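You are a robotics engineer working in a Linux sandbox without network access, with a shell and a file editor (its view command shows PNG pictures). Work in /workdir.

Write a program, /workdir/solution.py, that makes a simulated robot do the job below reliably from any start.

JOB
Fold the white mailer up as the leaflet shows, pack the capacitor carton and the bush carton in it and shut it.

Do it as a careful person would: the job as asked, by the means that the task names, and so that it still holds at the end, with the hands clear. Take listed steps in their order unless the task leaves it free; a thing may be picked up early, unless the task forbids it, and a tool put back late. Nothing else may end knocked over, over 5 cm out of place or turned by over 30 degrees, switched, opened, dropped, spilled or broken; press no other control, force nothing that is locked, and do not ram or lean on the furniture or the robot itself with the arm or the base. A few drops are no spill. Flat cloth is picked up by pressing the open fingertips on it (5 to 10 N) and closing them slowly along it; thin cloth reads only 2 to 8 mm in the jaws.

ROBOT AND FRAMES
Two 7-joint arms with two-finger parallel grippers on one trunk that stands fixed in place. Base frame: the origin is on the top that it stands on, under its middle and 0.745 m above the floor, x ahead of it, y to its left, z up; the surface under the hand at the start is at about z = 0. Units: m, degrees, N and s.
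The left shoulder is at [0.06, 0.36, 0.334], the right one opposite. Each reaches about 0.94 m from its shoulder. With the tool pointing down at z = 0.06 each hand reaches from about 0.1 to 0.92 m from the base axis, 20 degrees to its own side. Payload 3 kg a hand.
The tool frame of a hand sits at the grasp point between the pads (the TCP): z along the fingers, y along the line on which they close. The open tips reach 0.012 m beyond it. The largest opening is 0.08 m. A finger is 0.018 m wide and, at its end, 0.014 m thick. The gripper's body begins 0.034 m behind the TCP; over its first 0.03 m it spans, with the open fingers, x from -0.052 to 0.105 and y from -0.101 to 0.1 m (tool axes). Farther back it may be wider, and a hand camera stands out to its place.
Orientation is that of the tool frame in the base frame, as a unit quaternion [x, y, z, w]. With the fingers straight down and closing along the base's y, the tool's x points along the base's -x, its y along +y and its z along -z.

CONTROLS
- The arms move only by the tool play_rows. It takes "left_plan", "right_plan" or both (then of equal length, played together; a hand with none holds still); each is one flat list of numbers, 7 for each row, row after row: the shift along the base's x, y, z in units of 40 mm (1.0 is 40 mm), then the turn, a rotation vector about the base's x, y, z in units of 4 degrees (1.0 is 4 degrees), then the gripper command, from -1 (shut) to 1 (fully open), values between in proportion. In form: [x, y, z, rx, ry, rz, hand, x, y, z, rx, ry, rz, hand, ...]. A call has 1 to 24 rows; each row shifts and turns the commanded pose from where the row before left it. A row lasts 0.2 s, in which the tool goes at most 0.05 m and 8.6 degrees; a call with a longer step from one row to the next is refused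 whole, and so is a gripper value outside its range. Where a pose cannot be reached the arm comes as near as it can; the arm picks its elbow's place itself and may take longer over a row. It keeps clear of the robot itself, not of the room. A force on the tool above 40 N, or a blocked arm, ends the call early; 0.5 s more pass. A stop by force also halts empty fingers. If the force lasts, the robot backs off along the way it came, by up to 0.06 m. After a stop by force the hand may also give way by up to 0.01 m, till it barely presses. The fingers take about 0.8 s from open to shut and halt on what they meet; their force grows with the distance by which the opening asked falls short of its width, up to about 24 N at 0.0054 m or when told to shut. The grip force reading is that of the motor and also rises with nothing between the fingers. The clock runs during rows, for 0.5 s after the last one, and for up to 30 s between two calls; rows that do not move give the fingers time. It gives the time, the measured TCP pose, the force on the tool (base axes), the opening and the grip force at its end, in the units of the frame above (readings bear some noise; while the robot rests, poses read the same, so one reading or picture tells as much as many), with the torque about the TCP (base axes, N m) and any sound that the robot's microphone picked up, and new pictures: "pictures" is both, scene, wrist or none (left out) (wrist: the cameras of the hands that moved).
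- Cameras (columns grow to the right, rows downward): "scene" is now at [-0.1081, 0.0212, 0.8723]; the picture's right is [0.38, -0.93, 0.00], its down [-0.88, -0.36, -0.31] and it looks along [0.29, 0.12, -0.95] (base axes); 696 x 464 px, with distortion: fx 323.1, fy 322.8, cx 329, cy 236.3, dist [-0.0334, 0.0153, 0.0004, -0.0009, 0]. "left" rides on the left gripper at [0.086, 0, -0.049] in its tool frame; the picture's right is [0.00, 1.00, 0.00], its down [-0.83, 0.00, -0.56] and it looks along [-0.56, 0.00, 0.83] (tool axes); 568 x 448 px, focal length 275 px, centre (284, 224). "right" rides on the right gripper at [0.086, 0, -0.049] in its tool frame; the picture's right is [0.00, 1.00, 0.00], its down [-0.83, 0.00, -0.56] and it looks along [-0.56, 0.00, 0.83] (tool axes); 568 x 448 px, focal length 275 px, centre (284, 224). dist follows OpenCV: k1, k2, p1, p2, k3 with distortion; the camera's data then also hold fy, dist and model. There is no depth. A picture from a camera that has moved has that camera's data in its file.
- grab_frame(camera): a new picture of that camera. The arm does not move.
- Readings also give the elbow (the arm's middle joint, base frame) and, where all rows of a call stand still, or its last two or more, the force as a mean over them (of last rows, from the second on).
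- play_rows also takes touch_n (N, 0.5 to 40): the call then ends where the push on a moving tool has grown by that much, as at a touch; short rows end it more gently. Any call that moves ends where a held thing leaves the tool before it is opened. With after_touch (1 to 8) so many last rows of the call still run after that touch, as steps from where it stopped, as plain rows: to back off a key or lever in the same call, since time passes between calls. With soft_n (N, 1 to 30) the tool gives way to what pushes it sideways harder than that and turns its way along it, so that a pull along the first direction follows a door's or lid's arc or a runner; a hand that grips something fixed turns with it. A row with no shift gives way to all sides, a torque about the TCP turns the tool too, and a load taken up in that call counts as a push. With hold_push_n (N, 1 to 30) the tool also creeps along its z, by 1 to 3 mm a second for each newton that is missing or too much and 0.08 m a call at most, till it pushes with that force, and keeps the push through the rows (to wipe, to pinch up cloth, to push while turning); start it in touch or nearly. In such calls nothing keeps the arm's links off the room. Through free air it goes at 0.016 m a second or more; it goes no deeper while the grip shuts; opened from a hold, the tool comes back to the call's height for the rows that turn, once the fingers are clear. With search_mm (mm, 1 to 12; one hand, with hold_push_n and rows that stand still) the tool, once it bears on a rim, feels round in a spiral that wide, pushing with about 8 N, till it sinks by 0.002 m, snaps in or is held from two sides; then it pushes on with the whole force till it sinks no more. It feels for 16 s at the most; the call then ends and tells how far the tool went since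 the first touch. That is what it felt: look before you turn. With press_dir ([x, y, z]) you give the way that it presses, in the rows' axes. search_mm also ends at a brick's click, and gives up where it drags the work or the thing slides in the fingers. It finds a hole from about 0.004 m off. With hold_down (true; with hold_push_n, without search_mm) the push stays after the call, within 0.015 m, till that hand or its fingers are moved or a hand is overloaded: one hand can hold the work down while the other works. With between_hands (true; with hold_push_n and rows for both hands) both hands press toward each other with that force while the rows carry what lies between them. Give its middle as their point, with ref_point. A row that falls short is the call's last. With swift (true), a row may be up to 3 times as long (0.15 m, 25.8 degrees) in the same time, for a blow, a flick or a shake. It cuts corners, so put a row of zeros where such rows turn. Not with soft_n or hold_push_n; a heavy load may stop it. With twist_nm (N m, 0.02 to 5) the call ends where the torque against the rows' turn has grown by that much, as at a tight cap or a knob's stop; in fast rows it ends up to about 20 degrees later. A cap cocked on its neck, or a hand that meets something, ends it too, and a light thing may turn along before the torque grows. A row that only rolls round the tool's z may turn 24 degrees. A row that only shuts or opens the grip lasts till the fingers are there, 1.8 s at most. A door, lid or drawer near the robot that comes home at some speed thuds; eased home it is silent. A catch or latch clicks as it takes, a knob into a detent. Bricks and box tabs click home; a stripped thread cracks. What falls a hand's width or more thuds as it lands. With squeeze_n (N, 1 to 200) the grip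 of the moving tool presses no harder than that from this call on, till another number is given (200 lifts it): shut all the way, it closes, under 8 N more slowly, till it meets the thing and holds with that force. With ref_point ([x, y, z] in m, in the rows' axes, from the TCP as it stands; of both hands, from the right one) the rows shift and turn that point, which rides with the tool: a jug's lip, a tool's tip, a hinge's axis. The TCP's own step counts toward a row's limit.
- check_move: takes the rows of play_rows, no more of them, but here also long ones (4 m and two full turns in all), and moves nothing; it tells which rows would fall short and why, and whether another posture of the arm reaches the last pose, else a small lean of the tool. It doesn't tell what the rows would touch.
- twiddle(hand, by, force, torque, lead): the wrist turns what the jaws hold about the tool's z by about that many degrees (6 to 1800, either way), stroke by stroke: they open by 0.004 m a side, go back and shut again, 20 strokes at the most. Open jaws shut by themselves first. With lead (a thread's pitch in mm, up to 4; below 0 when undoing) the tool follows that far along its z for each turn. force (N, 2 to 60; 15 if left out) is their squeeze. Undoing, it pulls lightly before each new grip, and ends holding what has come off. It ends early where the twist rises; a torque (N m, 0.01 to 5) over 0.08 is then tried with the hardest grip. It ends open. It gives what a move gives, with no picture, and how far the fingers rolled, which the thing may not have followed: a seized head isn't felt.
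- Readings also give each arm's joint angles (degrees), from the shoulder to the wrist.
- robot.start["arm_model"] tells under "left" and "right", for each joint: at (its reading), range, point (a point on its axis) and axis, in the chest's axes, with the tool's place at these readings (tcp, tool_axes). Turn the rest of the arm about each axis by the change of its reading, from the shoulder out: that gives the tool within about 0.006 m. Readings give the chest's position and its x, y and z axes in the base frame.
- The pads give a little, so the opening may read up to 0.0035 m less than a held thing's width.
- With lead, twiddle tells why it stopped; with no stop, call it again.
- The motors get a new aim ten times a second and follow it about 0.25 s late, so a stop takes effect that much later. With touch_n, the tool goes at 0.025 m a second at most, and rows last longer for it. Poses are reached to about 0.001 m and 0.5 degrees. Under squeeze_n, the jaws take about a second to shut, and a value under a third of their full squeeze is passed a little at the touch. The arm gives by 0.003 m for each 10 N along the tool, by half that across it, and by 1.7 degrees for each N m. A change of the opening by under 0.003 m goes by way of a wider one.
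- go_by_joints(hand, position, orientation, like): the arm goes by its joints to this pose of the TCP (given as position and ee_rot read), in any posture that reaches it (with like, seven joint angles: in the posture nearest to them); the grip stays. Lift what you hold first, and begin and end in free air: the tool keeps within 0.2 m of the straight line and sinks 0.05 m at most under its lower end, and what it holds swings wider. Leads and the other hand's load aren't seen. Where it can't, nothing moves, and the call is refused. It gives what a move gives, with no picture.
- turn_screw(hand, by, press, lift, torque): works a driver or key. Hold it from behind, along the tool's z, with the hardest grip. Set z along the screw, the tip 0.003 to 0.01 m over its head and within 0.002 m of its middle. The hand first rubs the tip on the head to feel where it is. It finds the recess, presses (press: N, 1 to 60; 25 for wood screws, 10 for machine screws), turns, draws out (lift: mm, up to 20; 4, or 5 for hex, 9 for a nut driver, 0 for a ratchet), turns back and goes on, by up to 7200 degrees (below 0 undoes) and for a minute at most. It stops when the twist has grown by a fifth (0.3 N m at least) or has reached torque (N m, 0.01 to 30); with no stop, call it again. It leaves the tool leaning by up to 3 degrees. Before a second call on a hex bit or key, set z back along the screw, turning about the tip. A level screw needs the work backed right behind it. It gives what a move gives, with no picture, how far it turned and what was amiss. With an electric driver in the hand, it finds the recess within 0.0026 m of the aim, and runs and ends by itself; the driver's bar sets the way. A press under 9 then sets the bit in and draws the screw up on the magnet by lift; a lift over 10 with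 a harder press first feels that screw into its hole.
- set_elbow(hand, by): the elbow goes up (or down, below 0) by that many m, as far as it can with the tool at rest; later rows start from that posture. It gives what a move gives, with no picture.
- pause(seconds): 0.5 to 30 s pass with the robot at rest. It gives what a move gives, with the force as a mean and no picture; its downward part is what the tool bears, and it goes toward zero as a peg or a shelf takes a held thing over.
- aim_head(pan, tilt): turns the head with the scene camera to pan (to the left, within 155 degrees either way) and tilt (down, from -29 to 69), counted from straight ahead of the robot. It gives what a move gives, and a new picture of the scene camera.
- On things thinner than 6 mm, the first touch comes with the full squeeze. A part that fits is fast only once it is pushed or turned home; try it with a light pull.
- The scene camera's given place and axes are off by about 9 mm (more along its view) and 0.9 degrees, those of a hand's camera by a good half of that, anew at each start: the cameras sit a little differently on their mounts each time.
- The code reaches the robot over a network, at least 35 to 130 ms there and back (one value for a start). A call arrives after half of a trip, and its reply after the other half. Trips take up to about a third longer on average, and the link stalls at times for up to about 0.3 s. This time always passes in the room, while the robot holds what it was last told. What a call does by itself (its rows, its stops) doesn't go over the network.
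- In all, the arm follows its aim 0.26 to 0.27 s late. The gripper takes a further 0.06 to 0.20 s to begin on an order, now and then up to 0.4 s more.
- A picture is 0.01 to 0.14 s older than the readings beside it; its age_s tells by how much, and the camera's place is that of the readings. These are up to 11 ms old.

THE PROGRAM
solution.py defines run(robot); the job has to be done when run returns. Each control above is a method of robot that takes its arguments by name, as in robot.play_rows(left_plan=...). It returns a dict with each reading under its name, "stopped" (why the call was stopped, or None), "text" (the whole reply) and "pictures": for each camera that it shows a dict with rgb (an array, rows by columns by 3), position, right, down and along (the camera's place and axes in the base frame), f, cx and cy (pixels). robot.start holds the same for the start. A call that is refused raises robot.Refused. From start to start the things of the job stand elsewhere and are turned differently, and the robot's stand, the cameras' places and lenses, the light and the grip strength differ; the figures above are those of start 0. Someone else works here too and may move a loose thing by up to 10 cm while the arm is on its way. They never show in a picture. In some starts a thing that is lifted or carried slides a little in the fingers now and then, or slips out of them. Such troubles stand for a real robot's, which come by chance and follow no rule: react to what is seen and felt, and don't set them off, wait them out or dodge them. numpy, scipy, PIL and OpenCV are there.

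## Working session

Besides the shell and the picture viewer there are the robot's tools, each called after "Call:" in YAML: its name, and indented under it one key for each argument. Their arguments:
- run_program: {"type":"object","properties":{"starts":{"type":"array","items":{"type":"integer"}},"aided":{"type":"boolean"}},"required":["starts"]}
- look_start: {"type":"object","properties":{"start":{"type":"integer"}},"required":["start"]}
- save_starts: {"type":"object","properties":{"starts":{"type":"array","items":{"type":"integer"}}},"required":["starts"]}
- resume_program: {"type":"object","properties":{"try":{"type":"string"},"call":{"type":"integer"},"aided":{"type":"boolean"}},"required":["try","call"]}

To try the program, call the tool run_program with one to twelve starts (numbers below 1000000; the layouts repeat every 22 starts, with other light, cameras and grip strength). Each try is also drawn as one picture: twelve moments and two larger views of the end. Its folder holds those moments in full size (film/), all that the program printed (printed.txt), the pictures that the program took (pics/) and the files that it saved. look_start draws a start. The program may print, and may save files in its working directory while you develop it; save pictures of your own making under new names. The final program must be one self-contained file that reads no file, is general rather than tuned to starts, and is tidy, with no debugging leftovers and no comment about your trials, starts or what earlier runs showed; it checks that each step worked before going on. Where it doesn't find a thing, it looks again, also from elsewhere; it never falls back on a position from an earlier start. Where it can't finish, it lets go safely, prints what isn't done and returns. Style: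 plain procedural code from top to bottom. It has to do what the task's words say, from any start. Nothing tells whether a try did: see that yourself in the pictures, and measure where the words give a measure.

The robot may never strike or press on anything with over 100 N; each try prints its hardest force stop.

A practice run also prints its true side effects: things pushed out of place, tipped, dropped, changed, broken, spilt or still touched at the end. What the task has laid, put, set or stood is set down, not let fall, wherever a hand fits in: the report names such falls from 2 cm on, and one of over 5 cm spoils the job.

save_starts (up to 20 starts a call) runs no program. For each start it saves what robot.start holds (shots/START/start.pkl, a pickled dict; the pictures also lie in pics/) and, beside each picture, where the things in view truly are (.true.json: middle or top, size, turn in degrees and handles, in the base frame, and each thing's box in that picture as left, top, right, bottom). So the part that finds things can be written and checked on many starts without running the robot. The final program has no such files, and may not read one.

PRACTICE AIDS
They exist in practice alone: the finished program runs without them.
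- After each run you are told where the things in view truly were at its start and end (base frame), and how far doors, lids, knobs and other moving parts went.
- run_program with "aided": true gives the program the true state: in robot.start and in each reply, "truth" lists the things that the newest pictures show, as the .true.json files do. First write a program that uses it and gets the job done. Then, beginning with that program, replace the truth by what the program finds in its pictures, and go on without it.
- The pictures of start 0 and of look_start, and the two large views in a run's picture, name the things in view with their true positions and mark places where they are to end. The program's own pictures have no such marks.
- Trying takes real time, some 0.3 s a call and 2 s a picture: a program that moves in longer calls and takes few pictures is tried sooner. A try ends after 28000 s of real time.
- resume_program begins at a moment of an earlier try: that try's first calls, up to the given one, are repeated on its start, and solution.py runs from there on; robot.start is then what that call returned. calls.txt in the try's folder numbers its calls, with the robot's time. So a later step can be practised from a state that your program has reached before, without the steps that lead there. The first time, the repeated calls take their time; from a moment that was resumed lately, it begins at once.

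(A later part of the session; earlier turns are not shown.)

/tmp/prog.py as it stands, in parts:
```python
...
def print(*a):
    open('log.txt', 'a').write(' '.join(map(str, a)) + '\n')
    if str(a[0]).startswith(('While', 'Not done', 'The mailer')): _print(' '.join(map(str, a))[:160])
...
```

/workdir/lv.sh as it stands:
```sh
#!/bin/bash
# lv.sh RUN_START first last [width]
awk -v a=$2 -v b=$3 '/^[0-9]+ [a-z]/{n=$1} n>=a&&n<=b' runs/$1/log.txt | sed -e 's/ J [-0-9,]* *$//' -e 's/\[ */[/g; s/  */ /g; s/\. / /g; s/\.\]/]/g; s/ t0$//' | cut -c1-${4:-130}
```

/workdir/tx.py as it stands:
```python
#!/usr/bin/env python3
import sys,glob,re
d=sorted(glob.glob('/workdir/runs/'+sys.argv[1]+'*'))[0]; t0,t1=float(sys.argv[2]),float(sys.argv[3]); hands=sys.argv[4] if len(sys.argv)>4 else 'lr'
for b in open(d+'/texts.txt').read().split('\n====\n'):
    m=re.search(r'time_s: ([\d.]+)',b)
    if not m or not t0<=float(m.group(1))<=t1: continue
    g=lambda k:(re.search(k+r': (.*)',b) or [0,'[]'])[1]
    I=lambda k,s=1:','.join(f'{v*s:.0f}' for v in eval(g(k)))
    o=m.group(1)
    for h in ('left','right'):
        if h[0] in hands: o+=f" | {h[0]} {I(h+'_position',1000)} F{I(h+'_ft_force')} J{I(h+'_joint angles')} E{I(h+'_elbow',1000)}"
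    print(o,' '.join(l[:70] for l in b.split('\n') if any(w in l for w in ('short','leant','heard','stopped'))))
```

```bash
cd /workdir && python3 - <<'EOF'
import glob,re,numpy as np
for d in sorted(glob.glob('runs/1[12][0-9]_*')):
    try: L=open(d+'/log.txt').read().split('\n')
    except: continue
    es=[];g=None
    for l in L:
        m=re.search(r' v\d+l m\S+ e\[(.*?)\]',l)
        if m: es.append(np.array(m[1].split(),float))
        m=re.search(r'slot (\(.*?\))',l)
        if m: g=m[1]
        m=re.search(r'slot l (\S+) F (\S+) w(\d+).*@(\S+) .* J (\S+)',l)
        if m and len(es)>1:
            a=np.radians(float(m[4].split(',')[2])); R=np.array([[np.cos(a),np.sin(a)],[-np.sin(a),np.cos(a)]])
            print(d[5:].replace('_start','.'),g.replace(' ',''),'ey1 %.1f ey2 %.1f'%((R@es[-2][:2])[1],(R@es[-1][:2])[1]),m[1],'F',m[2],'w',m[3],'@',m[4],'J',m[5])
EOF
```

```text
124.12 (1,-1) ey1 -0.5 ey2 -1.1 1,76,6 F -1,1,5 w 31 @ 208,-272,-25 J 68,38,4,118,95,21,46
124.2 (1,1) ey1 -0.1 ey2 2.5 1,87,6 F 0,-1,3 w 32 @ 250,-257,35 J 57,52,18,89,-4,74,20
124.20 (1,1) ey1 1.1 ey2 3.5 -1,85,6 F 0,-0,3 w 31 @ 291,-315,14 J 77,65,-9,62,5,89,-7
124.4 (-1,-1) ey1 -0.9 ey2 -2.1 1,-87,10 F -0,-0,-0 w 0 @ 111,-119,153 J 82,30,2,129,-24,54,-13
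124.4 (-1,-1) ey1 -0.3 ey2 -2.0 0,-86,9 F -0,-0,-0 w 0 @ 111,-119,153 J 83,30,1,129,-23,54,-14
124.4 (-1,-1) ey1 -0.5 ey2 -2.2 -0,-86,7 F -0,0,0 w 31 @ 111,-120,153 J 84,30,-0,129,-23,53,-14
124.7 (1,-1) ey1 0.1 ey2 -0.4 1,75,6 F -0,-0,4 w 32 @ 200,-273,-10 J 75,37,2,118,121,14,38
127.2 (1,1) ey1 0.2 ey2 2.4 1,86,6 F 1,-1,3 w 31 @ 250,-257,34 J 57,52,19,89,-5,74,20
127.25 (1,1) ey1 -1.5 ey2 0.5 -0,87,6 F 1,0,4 w 31 @ 187,-77,72 J 69,28,6,135,39,45,22
127.27 (1,1) ey1 -0.3 ey2 1.7 -1,86,6 F 1,-0,4 w 31 @ 169,-26,69 J 68,23,8,145,40,41,17
127.30 (1,1) ey1 0.2 ey2 2.4 -1,85,6 F 0,-1,6 w 31 @ 209,-199,10 J 57,44,20,106,-17,69,7
127.38 (1,1) ey1 -0.7 ey2 2.1 0,86,6 F -1,0,7 w 31 @ 184,-14,104 J 64,24,12,145,70,33,22
127.4 (1,1) ey1 -0.3 ey2 3.0 0,86,10 F -0,0,0 w 0 @ 126,-100,171 J 73,40,4,138,-21,-32,-183
127.4 (1,1) ey1 0.1 ey2 3.2 1,87,10 F 0,-0,0 w 0 @ 126,-100,171 J 75,40,2,138,-22,-33,-181
127.43 (1,1) ey1 -1.3 ey2 1.5 -0,86,6 F 1,0,4 w 31 @ 212,-84,56 J 67,29,4,132,24,50,16
127.6 (1,1) ey1 -0.3 ey2 1.0 -0,87,6 F -0,0,4 w 31 @ 195,-130,55 J 73,33,2,124,26,54,19
127.7 (1,-1) ey1 -0.2 ey2 0.1 1,76,6 F 0,-0,3 w 32 @ 199,-273,-10 J 76,37,2,118,121,15,38
128.10 (1,1) ey1 0.3 ey2 2.7 0,87,6 F -0,-0,0 w 31 @ 235,-220,26 J 52,48,24,100,-13,71,18
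128.13 (1,-1) ey1 0.5 ey2 0.4 0,75,6 F -0,0,3 w 31 @ 222,-276,-29 J 67,39,2,116,87,25,49
128.15 (1,1) ey1 0.8 ey2 2.0 0,87,6 F -0,0,3 w 31 @ 281,-249,-24 J 80,50,-11,92,-16,66,-32
128.18 (1,-1) ey1 0.8 ey2 -0.3 0,74,6 F -0,-0,3 w 31 @ 212,-293,-12 J 75,39,1,115,111,15,45
128.19 (1,1) ey1 -0.0 ey2 2.2 0,86,6 F 0,1,4 w 31 @ 185,-99,41 J 72,30,2,130,17,53,12
128.22 (1,1) ey1 0.3 ey2 2.5 -0,86,6 F -0,0,4 w 31 @ 191,-58,20 J 64,27,8,137,-3,52,5
128.25 (1,1) ey1 -1.3 ey2 0.3 -1,86,8 F -2,0,9 w 0 @ 188,-75,72 J 69,28,6,135,38,45,22
128.25 (1,1) ey1 -0.4 ey2 1.3 -0,86,6 F 1,1,5 w 31 @ 191,-72,71 J 69,28,5,136,37,45,21
128.30 (1,1) ey1 0.6 ey2 2.1 -0,86,6 F -1,1,6 w 31 @ 210,-201,9 J 57,44,20,106,-18,70,6
128.4 (1,1) ey1 -0.7 ey2 2.8 0,87,8 F 1,-1,9 w 0 @ 109,-119,153 J 103,35,-12,124,120,23,42
128.4 (1,1) ey1 -0.7 ey2 2.9 -0,86,8 F 1,0,9 w 0 @ 77,-133,124 J 79,34,14,126,89,21,38
128.4 (1,1) ey1 -0.4 ey2 3.0 -1,86,8 F 2,-1,9 w 0 @ 69,-136,116 J 81,33,13,127,82,24,39
128.4 (1,1) ey1 -0.1 ey2 3.1 -0,86,8 F 2,-1,9 w 0 @ 69,-136,116 J 82,33,13,127,82,24,39
128.4 (1,1) ey1 -0.1 ey2 2.9 -1,86,8 F 2,-1,9 w 0 @ 68,-134,116 J 81,33,13,127,82,24,39
128.45 (1,1) ey1 -0.3 ey2 1.9 -0,86,8 F -0,-0,7 w 0 @ 284,-330,33 J 74,68,-6,56,13,91,9
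128.45 (1,1) ey1 -0.6 ey2 2.0 -0,86,8 F 0,-1,7 w 0 @ 283,-331,33 J 76,68,-8,55,15,92,9
128.45 (1,1) ey1 -0.4 ey2 1.5 0,85,8 F 0,-1,7 w 0 @ 281,-332,33 J 76,68,-8,54,15,92,9
128.45 (1,1) ey1 -0.8 ey2 1.4 -0,86,6 F 0,0,4 w 31 @ 284,-332,33 J 76,68,-8,55,15,92,9
```

```bash
cd /workdir && for r in 9 17; do grep -a "^CHECK" -A2 runs/128_start$r/texts.txt | grep -av "^--\|====" | head -8 | cut -c1-330; done; for r in 19 10; do ./lv.sh 128_start$r 5 5 210 | grep -v "^While" | head -24; done;  ./lv.sh 128_start18 14 14 220 | head -20; ./lv.sh 128_start15 8 8 200 | head -8
```

```text
CHECK [199. -25.  -5.  90.  -0. -35.  41.] left hand would fall short: row 1, 2 (row 1: the arm would meet the other arm; short by 0.035 m and 20.0 degrees; another posture of the arm reaches the last pose)
CHECK [195. -25.  -5.  92.   1. -35.  41.] left hand would fall short: row 1, 2 (row 1: the arm would meet the other arm; short by 0.035 m and 20.0 degrees; another posture of the arm reaches the last pose)
CHECK [195. -69.  -5.  92.   1. -35.  41.] left hand would fall short: row 1, 2 (row 1: the arm would meet the other arm; short by 0.035 m and 20.0 degrees; another posture of the arm reaches the last pose)
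CHECK [ 195. -113.   -5.   92.    1.  -35.   41.] left hand would fall short: row 1, 2 (row 1: the arm would meet the other arm; short by 0.035 m and 20.0 degrees; another posture of the arm reaches the last pose)
CHECK [ 195. -157.   -5.   92.    1.  -35.   41.] left hand would fall short: row 1, 2 (row 1: the arm would meet the other arm; short by 0.035 m and 20.0 degrees; another posture of the arm reaches the last pose)
CHECK [ 199. -187.   -5.   90.   -0.  -35.   41.] left hand would fall short: row 1, 2, 3, 4, 5, 6, 7 (row 1: the arm would meet the other arm; short by 0.094 m and 39.0 degrees; another posture of the arm reaches the last pose)
CHECK [ 202. -187.   -5.   92.    1.  -35.   41.] left hand would fall short: row 1, 2, 3, 4, 5, 6 (row 1: the arm would meet the other arm; short by 0.094 m and 39.0 degrees; no clear posture reaches the last pose from here; it does with the tool turned by [-1.0, 12.0, 9.0] degrees about the base axes)
CHECK [ 202. -231.   -5.   92.    1.  -35.   41.] left hand would fall short: row 1, 2, 3, 4, 5 (row 1: the arm would meet the other arm; short by 0.094 m and 39.0 degrees; no clear posture reaches the last pose from here; it does with the tool turned by [-30.0, -1.0, 0.0] degrees about the base axes)
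CHECK [215. -25.  -5.  90.  -0. -35.  41.] left hand would fall short: row 1, 2 (row 1: the arm would meet the robot's body; short by 0.008 m and 5.0 degrees; another posture of the arm reaches the last pose)
CHECK [194. -28.  -5. 104.   9. -34.  41.] left hand would fall short: row 1, 2 (row 1: the arm would meet the robot's body; short by 0.008 m and 5.0 degrees; another posture of the arm reaches the last pose)
CHECK [173. -36.  -5. 119.  17. -31.  41.] left hand would fall short: row 1, 2 (row 1: the arm would meet the robot's body; short by 0.008 m and 5.0 degrees; another posture of the arm reaches the last pose)
CHECK [178. -75.  -5. 119.  17. -31.  41.] left hand would fall short: row 1, 2 (row 1: the arm would meet the robot's body; short by 0.008 m and 5.0 degrees; another posture of the arm reaches the last pose)
CHECK [ 182. -114.   -5.  119.   17.  -31.   41.] left hand would fall short: row 1, 2 (row 1: the arm would meet the robot's body; short by 0.008 m and 5.0 degrees; another posture of the arm reaches the last pose)
CHECK [ 186. -153.   -5.  119.   17.  -31.   41.] left hand would fall short: row 1, 2 (row 1: the arm would meet the robot's body; short by 0.008 m and 5.0 degrees; another posture of the arm reaches the last pose)
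CHECK [ 215. -187.   -5.   90.   -0.  -35.   41.] left hand would fall short: row 1, 2, 3 (row 1: the arm is stretched; short by 0.033 m and 22.0 degrees; another posture of the arm reaches the last pose)
CHECK [ 234. -185.   -5.  104.    9.  -34.   41.] left hand would fall short: row 1, 2, 3 (row 1: the arm is stretched; short by 0.033 m and 22.0 degrees; another posture of the arm reaches the last pose)
5 raising the front wall t 173.8 box [192.2 -113.7 -0.1]
 v27l m0.88/622 e[0.9 1.2 -0.2] p2
 v28l m0.87/502 e[0.3 2.3 -0.2] p1
 press r -38,23,3 F -7,-4,27 w79 @190,-114,0
 v29l m0.84/491 e[0.7 0.6 -0.3] p1
 push l 118,37,4 F 10,-0,-0 w0 @191,-114,0
 lifted l 84,36,55 F 9,4,9 w0 F=65 @191,-114,0
 !! ['stopped in row 2 (left hand): the force on the tool passed its limit at 40 N (the readings are from after the stop); the commanded pose is now the measured one']
 TROUBLE l 127,79,38 F -0,0,-0 w9 F=30 @191,-114,0
 TROUBLE r -39,23,3 F -3,-3,15 w79 @191,-114,0
 MOVED mailer leaflet [0.501, -0.194, 0.133] [0.507, -0.194, 0.133]
5 raising the front wall t 234.8 box [191.7 -113.4 -0.3]
 hop refused left [272 -83 130 45 0 0 80] [64 9 0 139 0 32 -71] it found no way there; nothing moved
 !! ['left hand out of reach, approached as far as the arm can: row 3 (row 3: the arm would meet the other arm; short by 0.026 m and 5.0 degrees)', 'stopped in row 3 (right hand): the force on the tool passed i
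 TROUBLE l 83,58,152 F -1,-0,-0 w80 @191,-114,0
 TROUBLE r 140,-44,213 F 0,-0,0 w79 @191,-114,0
5 raising the front wall t 245.9 box [191.7 -113.4 -0.3]
 hop refused left [272 -83 130 45 0 0 80] [64 9 0 139 0 32 -71] it found no way there; nothing moved
 !! ['left hand out of reach, approached as far as the arm can: row 2 (row 2: the arm would meet the other arm; short by 0.004 m and 1.0 degrees)', 'stopped in row 3 (right hand): the force on the tool passed i
 TROUBLE l 80,64,158 F -0,-1,0 w80 @191,-114,0
 TROUBLE r 142,-45,213 F 0,0,0 w79 @191,-114,0
 hop refused right [334 -156 210 -55 0 -1 80] [37 -27 -1 164 1 43 -90] it found no way there; nothing moved
5 raising the front wall t 256.8 box [191.7 -113.4 -0.3]
 hop refused left [272 -83 130 45 0 0 80] [64 9 0 139 0 32 -71] it found no way there; nothing moved
5 raising the front wall t 85.4 box [217.2 -113.4 0.2]
 v20l m0.92/711 e[0.3 1.2 -0 ] p2
 v21l m0.90/543 e[-0.7 2.1 -0 ] p1
 press r -38,23,3 F -7,-3,26 w80 @216,-115,0
 v22l m0.89/536 e[1.4 0.8 0 ] p2
 push l 118,36,4 F 10,1,-0 w0 @216,-114,0
 lifted l 84,36,55 F 7,3,8 w0 F=64 @216,-114,0
 hop refused left [324 -56 63 28 12 10 0] [31 23 22 137 10 24 -110] it found no way there; nothing moved
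 !! ['the left forearm leant on something, up to 48 N', 'stopped in row 7 (left hand): the arm was blocked (forearm on something outside); the commanded pose is now the measured one']
 TROUBLE l 38,70,37 F 1,1,2 w0 F=116 @214,-115,1
 TROUBLE r -40,24,3 F -1,1,1 w80 @214,-115,1
 !! ['the left forearm leant on something, up to 25 N']
 !! ['the left forearm leant on something, up to 25 N']
5 raising the front wall t 157.2 box [217.4 -114.2 0 ]
 hop refused left [297 -84 130 45 0 0 80] [62 11 0 137 -0 32 -73] it found no way there; nothing moved
 !! ['left hand out of reach, approached as far as the arm can: row 3 (row 3: the arm would meet the other arm; short by 0.027 m and 5.0 degrees)']
 TROUBLE l 77,57,152 F -1,25,8 w80 F=60 @204,-111,6
 TROUBLE r 116,-43,216 F -1,-25,-7 w80 @204,-111,6
5 raising the front wall t 164.7 box [217.4 -114.2 0 ]
 hop refused left [297 -84 130 45 0 0 80] [62 11 0 137 -0 32 -73] it found no way there; nothing moved
 !! ['left hand out of reach, approached as far as the arm can: row 3 (row 3: the arm would meet the other arm; short by 0.029 m and 5.0 degrees)']
 TROUBLE l 77,59,150 F 3,21,6 w80 @204,-111,6
 TROUBLE r 116,-42,215 F -3,-22,-8 w80 @204,-111,6
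5 raising the front wall t 171.9 box [217.4 -114.2 0 ]
14 packing the capacitor carton t 667.9 box [198.7 32.7 16 ]
 v42l m0.65/335 e[0.9 1.1 0.3] p4
 held l 57,41,46 F -0,0,-1 w3 @239,-56,-50 t1
 v43r m0.75/375 e[0.9 -0.2 -0.7] p1
 v44 capa 0.00 h18 None e None
 v45 capa 0.82 h18 [172 -612 188] e [0 -1 0]
 !! ["right hand out of reach, approached as far as the arm can: row 4 (row 4: the arm would meet the robot's body; short by 0.009 m and 2.0 degrees)"]
While packing the capacitor carton: out of reach
 TROUBLE l -134,106,330 F 0,0,0 w80 @240,-56,-49
 TROUBLE r 385,-413,74 F 0,-0,1 w64 @240,-56,-49
14 packing the capacitor carton t 728.5 box [240.9 -56.2 -49.7]
 v46r m0.75/373 e[1 -0.3 -0.6] p1
 v47 capa 0.00 h18 None e None
 v47 capa 0.00 h40 None e None
 v47 capa 0.00 h62 None e None
 v48 capa 0.87 h18 [172 -613 188] e [0 -2 0]
 !! ["right hand out of reach, approached as far as the arm can: row 4 (row 4: the arm would meet the robot's body; short by 0.01 m and 2.0 degrees)"]
While packing the capacitor carton: out of reach
 TROUBLE l -134,106,330 F -0,1,0 w80 @240,-56,-49
 TROUBLE r 383,-414,76 F 1,1,0 w64 @240,-56,-49
8 folding the left ears t 301.6 box [239.2 -97.3 10.4]
 v28r m0.85/573 e[-0.9 -0.6 0.5] p2
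 held r 55,-66,25 F 0,0,0 w3 F=85 B=72 lid=1 @236,-96,12
 v29l m0.84/546 e[-0.2 1.1 0.3] p0
 front ear l 33,110,22 F -1,0,-0 w80 fe+=156 @237,-96,12
 !! ['stopped (right hand): the force on the tool passed its limit at 40 N (the readings are from after the stop); the commanded pose is now the measured one']
While folding the left ears: stopped (right hand): the force on the tool passed its limit at 40 N (the readings are from after the stop); the commanded pose is now the measured one
 TROUBLE l -41,125,33 F 1,0,-0 w80 fe+=80 @236,-97,12
```

```bash
cd /workdir && for d in $(ls -d runs/1[01][0-9]_* runs/12[0-3]_* 2>/dev/null); do grep -aq "slot" $d/log.txt 2>/dev/null && echo "${d#runs/} $(grep -a ' slot ' $d/log.txt | head -4 | sed -e 's/\[ */[/g; s/  */ /g; s/\. / /g; s/slot l [^ ]* F [^ ]*//; s/@[^ ]* t0//;s/slot//; s/\.[0-9]//g' | tr '\n' ' ' | cut -c1-150)"; done | tail -32; python3 - <<'EOF'
import re
AM=eval(re.search(r'^AM = (.*)$',open('/workdir/dev/lib1.py').read(),re.M).group(1)); print(AM['left']['range'],AM['right']['range'])
EOF
for r in 9 17; do grep -a "^CHECK" runs/128_start$r/texts.txt | awk '{k=$4" "$5" "$6; if(!(k in s)){s[k]=1; print}}' | grep -a " -[5-9][0-9]\. .*\]" | tail -4| cut -c1-250; done
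```

```text
113_start7   (1, -1) 2 2   w31  J 48,45,16,130,-32,-24,-191  
114_start0   (1, 1) 4 4   w31  J 64,27,8,137,-2,52,5  
114_start1   (1, 1) 8 8   w31  J 75,68,-7,56,14,91,10  
114_start7   (1, -1) 5 5   w31  J 49,45,15,130,-32,-24,-190    (1, 1) 2 2   w32  J 76,36,-1,118,-16,60,-13  
115_start1   (1, 1) 8 8   w31  J 75,68,-6,56,13,91,10  
115_start3   (1, 1) 6 6   w31  J 69,28,6,135,38,45,23  
115_start4   (1, 1) 6 14   (1, 1) 6 14   (1, 1) 6 14 
115_start5   (1, 1) 7 7   w31  J 68,23,7,145,40,41,17    (1, 1) 7 7   w31  J 69,24,6,143,40,42,18  
115_start7   (1, -1) 5 5   w31  J 48,45,16,130,-32,-24,-191    (1, 1) 2 2   w32  J 76,36,-1,118,-16,60,-13  
116_start14   (1, 1) 6 6 [283 -330 -7.]   w31  J 61,69,22,57,-32,92,-12  
116_start4   (1, 1) 6 14 [132 -86 181.]   None 0 14 [132 -86 181.]   (-1, -1) 12 12 [126 -111 158.]   w31  J 80,30,2,130,-22,54,-11  
116_start7   (1, -1) 5 5 [199 -273 -10.]   w31  J 48,45,16,130,-32,-24,-191    (1, 1) 2 2 [200 -154 -10.]   w31  J 77,36,-2,118,-15,59,-13  
[[-164.0, 164.0], [-99.0, 99.0], [-164.0, 164.0], [6.0, 174.0], [-164.0, 164.0], [-33.0, 179.0], [-209.0, 119.0]] [[-164.0, 164.0], [-99.0, 99.0], [-164.0, 164.0], [6.0, 174.0], [-164.0, 164.0], [-33.0, 179.0], [-209.0, 119.0]]
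CHECK [ 203. -286.   -5.  -88.   -1.   35.   41.] left hand would fall short: row 1, 2, 3, 4 (row 1: the arm would meet the other arm; short by 0.043 m and 42.0 degrees; no clear posture reaches the last pose from here; it does with the tool turned b
CHECK [ 203. -330.   -5.  -88.   -1.   35.   41.] left hand would fall short: row 1, 2, 3 (row 1: the arm would meet the other arm; short by 0.043 m and 42.0 degrees; no clear posture reaches the last pose from here)
CHECK [ 203. -287.   -5.  -88.   -2.   35.   41.] left hand would fall short: row 1, 2, 3, 4 (row 1: the arm would meet the other arm; short by 0.043 m and 42.0 degrees; no clear posture reaches the last pose from here; it does with the tool turned b
CHECK [ 203. -331.   -5.  -88.   -2.   35.   41.] left hand would fall short: row 1, 2, 3 (row 1: the arm would meet the other arm; short by 0.043 m and 42.0 degrees; no clear posture reaches the last pose from here)
CHECK [ 257. -188.   -5.  -61.  -17.   31.   41.] left hand would fall short: row 1, 2, 3, 4, 5 (row 1: the arm would meet the robot's body; short by 0.003 m and 3.0 degrees; another posture of the arm reaches the last pose)
CHECK [ 261. -227.   -5.  -61.  -17.   31.   41.] left hand would fall short: row 1, 2, 3, 4, 5 (row 1: the arm would meet the robot's body; short by 0.003 m and 3.0 degrees; another posture of the arm reaches the last pose)
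CHECK [ 265. -266.   -5.  -61.  -17.   31.   41.] left hand would fall short: row 1, 2, 3, 4 (row 1: the arm would meet the robot's body; short by 0.003 m and 3.0 degrees; another posture of the arm reaches the last pose)
CHECK [ 269. -305.   -5.  -61.  -17.   31.   41.] left hand would fall short: row 1, 2, 3 (row 1: the arm would meet the robot's body; short by 0.003 m and 3.0 degrees; another posture of the arm reaches the last pose)
```

```bash
cd /workdir && ./tx.py 128_start19 212 228 | cut -c1-230; grep -a "hop refused" runs/12[4-8]_*/log.txt | sed -e 's/runs.//; s/.log.txt:  / /; s/  */ /g; s/\. / /g; s/it found.*//' | awk '{k=$1 $4 $5 $6; if(!(k in s)){s[k]=1; print}}' | grep -v "128_start\(4\|9\|17\|45\|19\|22\) \|127_start\(2\|4\) " | head -30; ls runs/128_start19/film; grep -a -B3 "not seen where" runs/128_start{19,25,30}/log.txt | cut -d- -f2- | cut -c1-100
```

```text
213.1 | l 302,-54,75 F-1,-0,1 J26,21,30,141,14,21,-112 E206,242,605 | r 154,-90,16 F-6,-3,26 J55,17,22,169,35,-5,41 E132,-208,614 
214.6 | l 323,-34,67 F0,-1,-0 J47,20,7,137,29,32,-98 E179,215,602 | r 154,-90,16 F-4,-3,27 J55,17,22,169,35,-5,41 E132,-208,614 
215.6 | l 323,-34,49 F-0,0,-0 J46,23,7,136,29,30,-99 E190,208,594 | r 154,-90,16 F-4,-3,15 J55,17,22,169,35,-5,41 E127,-204,613 stopped in row 2 (left hand): the force on the tool passed its limit a
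217.2 | l 323,-34,50 F0,-0,1 J46,23,7,136,29,30,-99 E190,208,594 | r 153,-90,16 F1,-0,2 J55,17,22,169,35,-5,41 E127,-207,613 
218.4 | l 323,-34,86 F0,-1,0 J46,17,7,137,27,34,-96 E172,229,616 | r 153,-90,16 F-1,-1,1 J55,17,22,169,35,-5,41 E127,-207,613 
219.4 | l 322,-34,86 F-0,-1,-1 J46,17,7,137,28,34,-97 E170,229,614 | r 153,-90,16 F-0,0,1 J55,17,22,169,35,-5,41 E127,-207,613 
220.9 | l 300,-7,222 F-0,1,0 J70,-8,-16,144,13,47,-74 E93,329,657 | r 153,-90,16 F0,-1,3 J55,17,22,169,35,-5,41 E131,-208,616 
222.1 | l 300,-7,222 F-0,1,0 J70,-8,-16,144,13,47,-74 E93,329,657 | r 153,-90,16 F-1,-0,1 J55,17,22,169,35,-5,41 E129,-207,614 
223.5 | l 255,45,243 F0,0,0 J58,-24,1,158,0,46,-47 E31,406,656 | r 153,-90,16 F-0,-1,1 J55,17,22,169,35,-5,41 E129,-207,614 
224.9 | l 255,45,243 F-0,0,0 J58,-24,1,158,0,46,-47 E33,401,658 | r 153,-90,16 F0,0,1 J55,17,22,169,35,-5,41 E129,-207,614 
226.5 | l 255,45,243 F-0,-0,-0 J58,-24,1,158,0,46,-47 E33,402,655 | r 154,-87,88 F-0,0,-0 J75,-4,-5,169,7,26,64 E81,-305,655 
227.8 | l 255,45,243 F-1,0,-0 J58,-24,1,158,0,46,-47 E32,405,654 | r 195,-81,155 F0,-0,1 J64,-17,-1,166,2,40,41 E56,-372,662 
124_start2 hop refused right [301 24 131 -73 6 2 50.] [ 27 6 29 143 1 36 -52.] 
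124_start2 hop refused right [300 27 131 -73 6 2 50.] [ 28 7 28 143 1 36 -51.] 
124_start20 hop refused left [325 -53 63 27 12 9 0.] [ 31 23 22 138 11 24 -112.] 
127_start7 hop refused right [ 219 -555 177 -152 0 0 80.] [-49 -23 -0 167 -0 36 -77.] 
127_start7 hop refused right [ 183 -539 176 -116 1 -2 40.] [ -75 -70 29 179 28 68 -135.] 
127_start7 hop refused right [ 246 -380 212 -91 5 -10 80.] [ -64 -84 48 171 45 101 -150.] 
127_start7 hop refused right [ 250 -373 213 -90 5 -10 80.] [ -62 -85 48 171 45 101 -149.] 
128_start10 hop refused left [324 -56 63 28 12 10 0.] [ 31 23 22 137 10 24 -110.] 
128_start10 hop refused left [297 -84 130 45 0 0 80.] [ 62 11 0 137 -0 32 -73.] 
128_start10 hop refused right [ 334 -155 210 -55 0 -1 80.] [ 37 -27 -0 164 1 43 -90.] 
128_start10 hop refused left [279 -22 210 60 0 3 80.] [ 62 -10 -3 149 2 39 -62.] 
00_0s.png
01_14s.png
02_31s.png
03_49s.png
04_72s.png
05_90s.png
06_114s.png
07_134s.png
08_165s.png
09_184s.png
10_231s.png
11_268s.png
 v10 bush 0.92 h17 [ 286. -606.   42.] e [-1.  1.  0.]
 v11 capa 0.76 h18 [ 45. 153. 186.] e [ 7. -4.  0.]
 v12 capa 0.64 h18 [ 88. 187. 188.] e [ 3. -4.  1.]
runs/128_start19/log.txt:While clearing the table: the capacitor carton is not seen where it was
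-
 v57 bush 0.00 h17 None e None
 v58 bush 0.80 h17 [ 286. -609.   42.] e [0. 1. 0.]
 v59 bush 0.94 h17 [ 303. -639.   42.] e [-6.  9. -1.]
runs/128_start25/log.txt:While packing the bush carton: the bush carton is not seen where it was
-
 v44 capa 0.00 h18 None e None
 v45 capa 0.80 h18 [ 312. -526.  208.] e [-1. -1.  5.]
 v46 capa 0.53 h18 [ 313. -526.   24.] e [ 0. -1.  1.]
runs/128_start30/log.txt:While packing the capacitor carton: the capacitor carton is not seen where 
```

```bash
cd /workdir && wc src/*.py && cat src/a_motion.py
```

```text
  350  1807 14032 src/a_motion.py
   43   251  2184 src/b_model.py
  490  3141 24618 src/b_vision.py
  904  5072 39718 src/c_steps.py
   32   189  1675 src/d_truth.py
   64   582  4841 src/e_debug.py
 1883 11042 87068 total
"""Fold the flat mailer, pack the two cartons in it and shut it.

Lengths are in mm and angles in degrees.
A hand's pose is [x, y, z, heading, lean_x, lean_y, gap]: the point between the fingertips'
ends, the side that the camera is on, the way that the wrist leans, and the jaws' opening.
The mailer's frame lies under the middle of its floor, with x toward the front wall.
A side is 1 for the mailer's left and -1 for its right; the hand of that side does the work
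on it while the other hand holds the front wall.
"""
from contextlib import suppress
from functools import partial
from itertools import product
from types import SimpleNamespace

import cv2
import numpy as np
from scipy.spatial.transform import Rotation

HAND = {1: 'left', -1: 'right'}
SIDE = {'left': 1, 'right': -1}
SHOULDER = {'left': np.array([60., 360.]), 'right': np.array([60., -360.])}
PARK = {'left': [235, 115, 330, 75, 0, 0, 80], 'right': [285, -600, 330, -135, 11, 11, 80]}
WATCH = {'left': [255, 45, 230, 75, 0, 0, 80], 'right': [335, -150, 220, -55, 0, 0, 80]}
ASIDE = [395, -310, 230, -120, 0, 0, 80]    # the right hand, between those two
ALOFT = [500, -440, 450, -135, 0, 0, 80]    # the right hand, with its arm well off the table
LOOKOUT = [360, -100, 330, 80, 0, 0, 80]    # the left hand, over the middle of the table
TRIES = 4
TIP = 12.3      # from the TCP to the fingertips' ends
FINGER = 14     # thickness of a fingertip
CARTONS = {'capacitor carton': (62, 40, 18), 'bush carton': (55, 36, 17)}

# robot, its last reading, each hand's commanded pose, and what is known of the things
now = SimpleNamespace()


class Trouble(Exception):
    """A step did not go as planned."""


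# ---------------------------------------------------------------- poses

def sind(angle):
    return np.sin(np.radians(angle))


def cosd(angle):
    return np.cos(np.radians(angle))


def wrap(angle, period=360):
    return (angle + period / 2) % period - period / 2


def bearing(vector):
    return np.degrees(np.arctan2(vector[1], vector[0]))


def rotation(vector):
    return Rotation.from_rotvec(vector, degrees=True).as_matrix()


def spin(angle):
    return rotation([0, 0, angle])


def tool_axes(pose):
    return rotation([-pose[5], pose[4], 0]) @ spin(pose[3]) @ np.diag([1., -1, -1])


def tcp(pose):
    """The TCP of a pose, in m."""
    return (np.asarray(pose[:3]) - tool_axes(pose)[:, 2] * TIP) / 1000


def pose_of(point, axes, near, gap):
    """The pose with these tool axes whose heading is the nearest to `near`."""
    up = -axes[:, 2]
    level = np.hypot(up[0], up[1])
    lean = up[:2] / max(level, 1e-9) * bearing([up[2], level])
    heading = bearing(rotation([lean[1], -lean[0], 0]) @ axes[:, 0])
    return np.r_[point, near + wrap(heading - near), lean, gap]


def changed(pose, **parts):
    pose = np.array(pose, float)
    for name, value in parts.items():
        pose[['x', 'y', 'z', 'heading', 'lean_x', 'lean_y', 'gap'].index(name)] = value
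    return pose


def raised(pose, by):
    return changed(pose, z=pose[2] + by)


def reach(hand, pose):
    return np.linalg.norm(pose[:2] - SHOULDER[hand])


def kept_out(hand, pose, radius=335):
    """The pose, moved away from the hand's shoulder if it is nearer to it than this."""
    way = pose[:2] - SHOULDER[hand]
    return np.r_[SHOULDER[hand] + way * max(1, radius / reach(hand, pose)), pose[2:]]


def leaned_out(hand, pose):
    """The pose, with the wrist leaning away from the shoulder as far as the arm needs it."""
    outward = (pose[:2] - SHOULDER[hand]) / reach(hand, pose)
    lack = max(0, (328 - reach(hand, pose)) / 4 - outward @ pose[4:6])
    return np.r_[pose[:4], pose[4:6] + lack * outward, pose[6]]


def at(x, y, z, heading=0, lean_x=0, lean_y=0, gap=0, side=1, finger=0, by=(0, 0, 0)):
    """The pose that puts a point of the hand at a place in the mailer's frame.

    That point lies `by` (tool axes) from the middle between the fingertips, or from the pad of
    a finger (1 or -1 along the tool's y). With side -1 everything is mirrored.
    """
    turn = spin(now.box[2])
    pose = np.r_[turn @ [x, side * y, z] + [*now.box[:2], 0], side * heading + now.box[2],
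                 turn[:2, :2] @ [lean_x, side * lean_y], gap]
    pose[:3] -= tool_axes(pose) @ [by[0], side * (by[1] + finger * gap / 2), by[2]]
    return pose


def in_box(pose):
    """A pose in the mailer's frame."""
    turn = spin(-now.box[2])
    return np.r_[turn @ np.subtract(pose[:3], [*now.box[:2], 0]), pose[3] - now.box[2],
                 turn[:2, :2] @ pose[4:6], pose[6]]


def measured(hand, near=None):
    axes = Rotation.from_quat(now.reading[hand + '_ee_rot']).as_matrix()
    point = np.array(now.reading[hand + '_position']) * 1000 + axes[:, 2] * TIP
    return pose_of(point, axes, now.aim[hand][3] if near is None else near, opening(hand))


def opening(hand):
    return now.reading[hand + '_width'] * 1000


def force(hand):
    """The force on a hand, in the mailer's axes."""
    felt = now.reading.get(hand + '_mean force', now.reading[hand + '_ft_force'])
    return spin(-now.box[2]) @ felt


# ---------------------------------------------------------------- the arms' postures

def chain(hand, joints):
    """The TCP (m), the tool's axes, and a point and the axis of each joint."""
    model = now.arms[hand]
    points, axes = np.array(model['point']), np.array(model['axis'])
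    turn, shift = np.eye(3), np.array(now.reading['chest position'], float)
    for i, step in enumerate(rotation(axes * np.subtract(joints, model['at'])[:, None])):
        point = points[i].copy()
        points[i], axes[i] = turn @ point + shift, turn @ axes[i]
        turn = turn @ step
        shift = points[i] - turn @ point
    return turn @ model['tcp'] + shift, turn @ np.array(model['tool_axes']).T, points, axes


def jacobian(tip, points, axes):
    return np.vstack([np.cross(axes, tip - points).T, .3 * axes.T])


def pose_error(pose, tip, axes):
    turn = Rotation.from_matrix(tool_axes(pose) @ axes.T).as_rotvec()
    return np.degrees(np.r_[tcp(pose) - tip, .3 * turn])


def nearest_posture(hand, pose, joints, count=7):
    """The joint angles nearest to these that reach the pose; only the first `count` move."""
    joints = np.array(joints, float)
    for _ in range(30):
        tip, turn, points, axes = chain(hand, joints)
        error = pose_error(pose, tip, turn)
        if np.linalg.norm(error) < .01:
            break
        step = np.linalg.lstsq(jacobian(tip, points, axes)[:, :count], error, rcond=1e-3)[0]
        joints[:count] += step * min(1, 12 / np.abs(step).max())
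    return joints


def posture(hand, pose, swing=0):
    """Joint angles for a pose with the elbow up and the forearm rolled by about `swing`."""
    side, unit = SIDE[hand], np.eye(7)
    base = -side * bearing(pose[:2] - SHOULDER[hand])
    joints = np.array([base, 10, 0, 140, swing, 30, side * pose[3] - 180 + base - swing])
    signs = np.array([-side, 1, -side])
    for _ in range(40):
        tip, turn, points, axes = chain(hand, joints)
        axes[:3], points[:3] = np.eye(3), points[1]     # the shoulder as one ball joint
        weights = np.array([1, 2.5, 12 * (joints[3] > 172), 6 * (joints[5] < -29)])
        wishes = np.array([unit[4], axes[3, 1] * unit[0] - axes[3, 0] * unit[1], unit[3], unit[5]])
        misses = [swing - joints[4], -np.degrees(axes[3, 2]), 172 - joints[3], -29 - joints[5]]
        step = np.linalg.lstsq(
            np.vstack([3000 * jacobian(tip, points, axes), wishes * weights[:, None], .7 * unit]),
            np.r_[3000 * pose_error(pose, tip, turn), misses * weights, np.zeros(7)],
            rcond=None)[0]
        step *= min(1, 12 / np.abs(step).max())
        shoulder = (Rotation.from_rotvec(step[:3], degrees=True)
                    * Rotation.from_euler('ZYZ', joints[:3] * signs, degrees=True))
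        a, b, c = shoulder.as_euler('ZYZ', degrees=True) * signs
        joints = np.r_[(a, b, c) if abs(c) < 90 else (wrap(a + 180), -b, wrap(c + 180)),
                       joints[3:] + step[3:]]
        if np.abs(step).max() < .1:
            break
    if abs(joints[1]) < 4:      # an upright upper arm turns at its first joint alone
        joints = nearest_posture(hand, pose, joints + joints[2] * (unit[0] - unit[2]))
    return joints


def posture_with_roll(hand, pose, roll):
    """Joint angles for a pose with the last joint at `roll`, which sets the wrist's place."""
    joints = posture(hand, pose)
    for angle in np.linspace(joints[6], roll, 8)[1:]:
        joints = nearest_posture(hand, pose, np.r_[joints[:6], angle], 6)
    return joints


# ---------------------------------------------------------------- moving

def plan(start, poses):
    """The flat list of rows that leads from one pose through the others."""
    rows = []
    for pose in poses:
        turn = Rotation.from_matrix(tool_axes(pose) @ tool_axes(start).T).as_rotvec(degrees=True)
        rows += [*(tcp(pose) - tcp(start)) / .04, *turn / 4, np.clip(pose[6] / 40 - 1, -1, 1)]
        start = pose
    return [float(value) for value in rows]


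def note(reply, hands):
    """Take over the readings after a move. Returns why it stopped or fell short, if it did."""
    now.reading = reply
    now.clicks += reply['text'].count('click')
    debug_reply(reply)  #D
    why = reply['stopped'] or ('out of reach' if 'out of reach' in reply['text'] else '')
    for hand in SIDE if reply['stopped'] else hands:
        error = measured(hand) - now.aim[hand]
        if why:
            now.aim[hand][:6] += error[:6]
        elif np.linalg.norm(error[:3]) > 5 + np.linalg.norm(force(hand)) / 1.5:
            now.aim[hand][:3] += error[:3]
    return why


def play(paths, rest=0, holding=False, roughly=False, **options):
    """Move each hand through its poses, one row for each, and then rest for so many rows."""
    count = max(map(len, paths.values())) + rest
    paths = {hand: list(path) + [path[-1]] * (count - len(path)) for hand, path in paths.items()}
    size = int(np.ceil(count / np.ceil(count / 24)))
    first = 0
    while first < count:
        parts = {hand: path[first:first + size] for hand, path in paths.items()}
        try:
            reply = now.robot.play_rows(
                **{hand + '_plan': plan(now.aim[hand], part) for hand, part in parts.items()},
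                **options)
        except now.robot.Refused as refusal:
            raise Trouble(f'a move was refused: {refusal}')
        for hand, part in parts.items():
            now.aim[hand] = np.array(part[-1], float)
        why = note(reply, paths)
        if roughly and why == 'out of reach':
            why = ''
        if why and (holding or 'left the tool' not in why):
            raise Trouble(why)
        if why:     # card that only brushed the fingers has left them: go on from there
            distances = sum(np.linalg.norm((part - measured(hand))[:, :6], axis=1)
                            for hand, part in parts.items())
            first += int(distances.argmin())
        else:
            first += size


def go(hand, *way, step=30, turn=7, **options):
    """Move a hand along straight lines through these poses, `step` mm a row at the most."""
    start, path = now.aim[hand], []
    for pose in np.array(way, float):
        angle = np.linalg.norm((pose - start)[3:6])
        distance = np.linalg.norm(tcp(pose) - tcp(start)) * 1000
        count = int(max(1, np.ceil(distance / step - 1e-6), np.ceil(angle / turn)))
        path += list(np.linspace(start, pose, count + 1)[1:])
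        start = pose
    play({hand: path}, **options)


def set_gap(hand, gap, **options):
    go(hand, changed(now.aim[hand], gap=gap), rest=3, **options)


def wait(seconds):
    now.reading = now.robot.pause(seconds=seconds)


def reachable(hand, *way):
    rows = plan(now.aim[hand], np.array(way, float))
    text = now.robot.check_move(**{hand + '_plan': rows})['text']
    open('texts.txt', 'a').write(f'CHECK {np.round(way[-1])} {text}\n====\n')  #D
    return 'short by' not in text


def by_joints(hand, pose, joints):
    reply = now.robot.go_by_joints(
        hand=hand, position=tcp(pose).tolist(), like=joints.tolist(),
        orientation=Rotation.from_matrix(tool_axes(pose)).as_quat().tolist())
    now.aim[hand][:6] = pose[:6]
    why = note(reply, [hand])
    if why:
        raise Trouble(why)


def hop(hand, pose, joints, stride=30):
    """Go to a pose and a posture in hops so short that the hand keeps to its way."""
    if abs(pose[6] - now.aim[hand][6]) > 1:
        go(hand, changed(now.aim[hand], gap=pose[6]))
    start = np.array(now.reading[hand + '_joint angles'])
    count = int(np.abs(joints - start).max() / stride) + 2
    radius = min(335, reach(hand, now.aim[hand]), reach(hand, pose))
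    way = [kept_out(hand, via, radius) for via in np.linspace(now.aim[hand], pose, count)]
    try:
        for via, like in zip(way[1:], np.linspace(start, joints, count)[1:]):
            by_joints(hand, via, nearest_posture(hand, via, like))
    except now.robot.Refused:
        print('   hop refused', hand, np.round(via), np.round(like), str(__import__('sys').exc_info()[1])[:110])  #D
        go(hand, pose)


def glide(hand, *way, swing=0):
    """Move through free air, arriving at each pose in a well-defined posture."""
    for pose in np.array(way, float):
        hop(hand, pose, posture(hand, pose, swing))


def settle(hand, swing=0):
    glide(hand, now.aim[hand], swing=swing)


def carry(goal, *hands, lift=0, holding=True):
    """Move the hands as one with the mailer, so that it comes to the goal (x, y, turn)."""
    held = {hand: in_box(now.aim[hand]) for hand in hands}
    change = goal - now.box
    count = int(max(np.hypot(*change[:2]) / 12, abs(change[2]) / 4, abs(lift) / 8)) + 1
    paths = {hand: [] for hand in hands}
    for i, now.box in enumerate(np.linspace(now.box, goal, count + 1)[1:], 1):
        for hand in hands:
            paths[hand].append(raised(at(*held[hand]), lift * i / count))
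    play(paths, rest=1, holding=holding)
```

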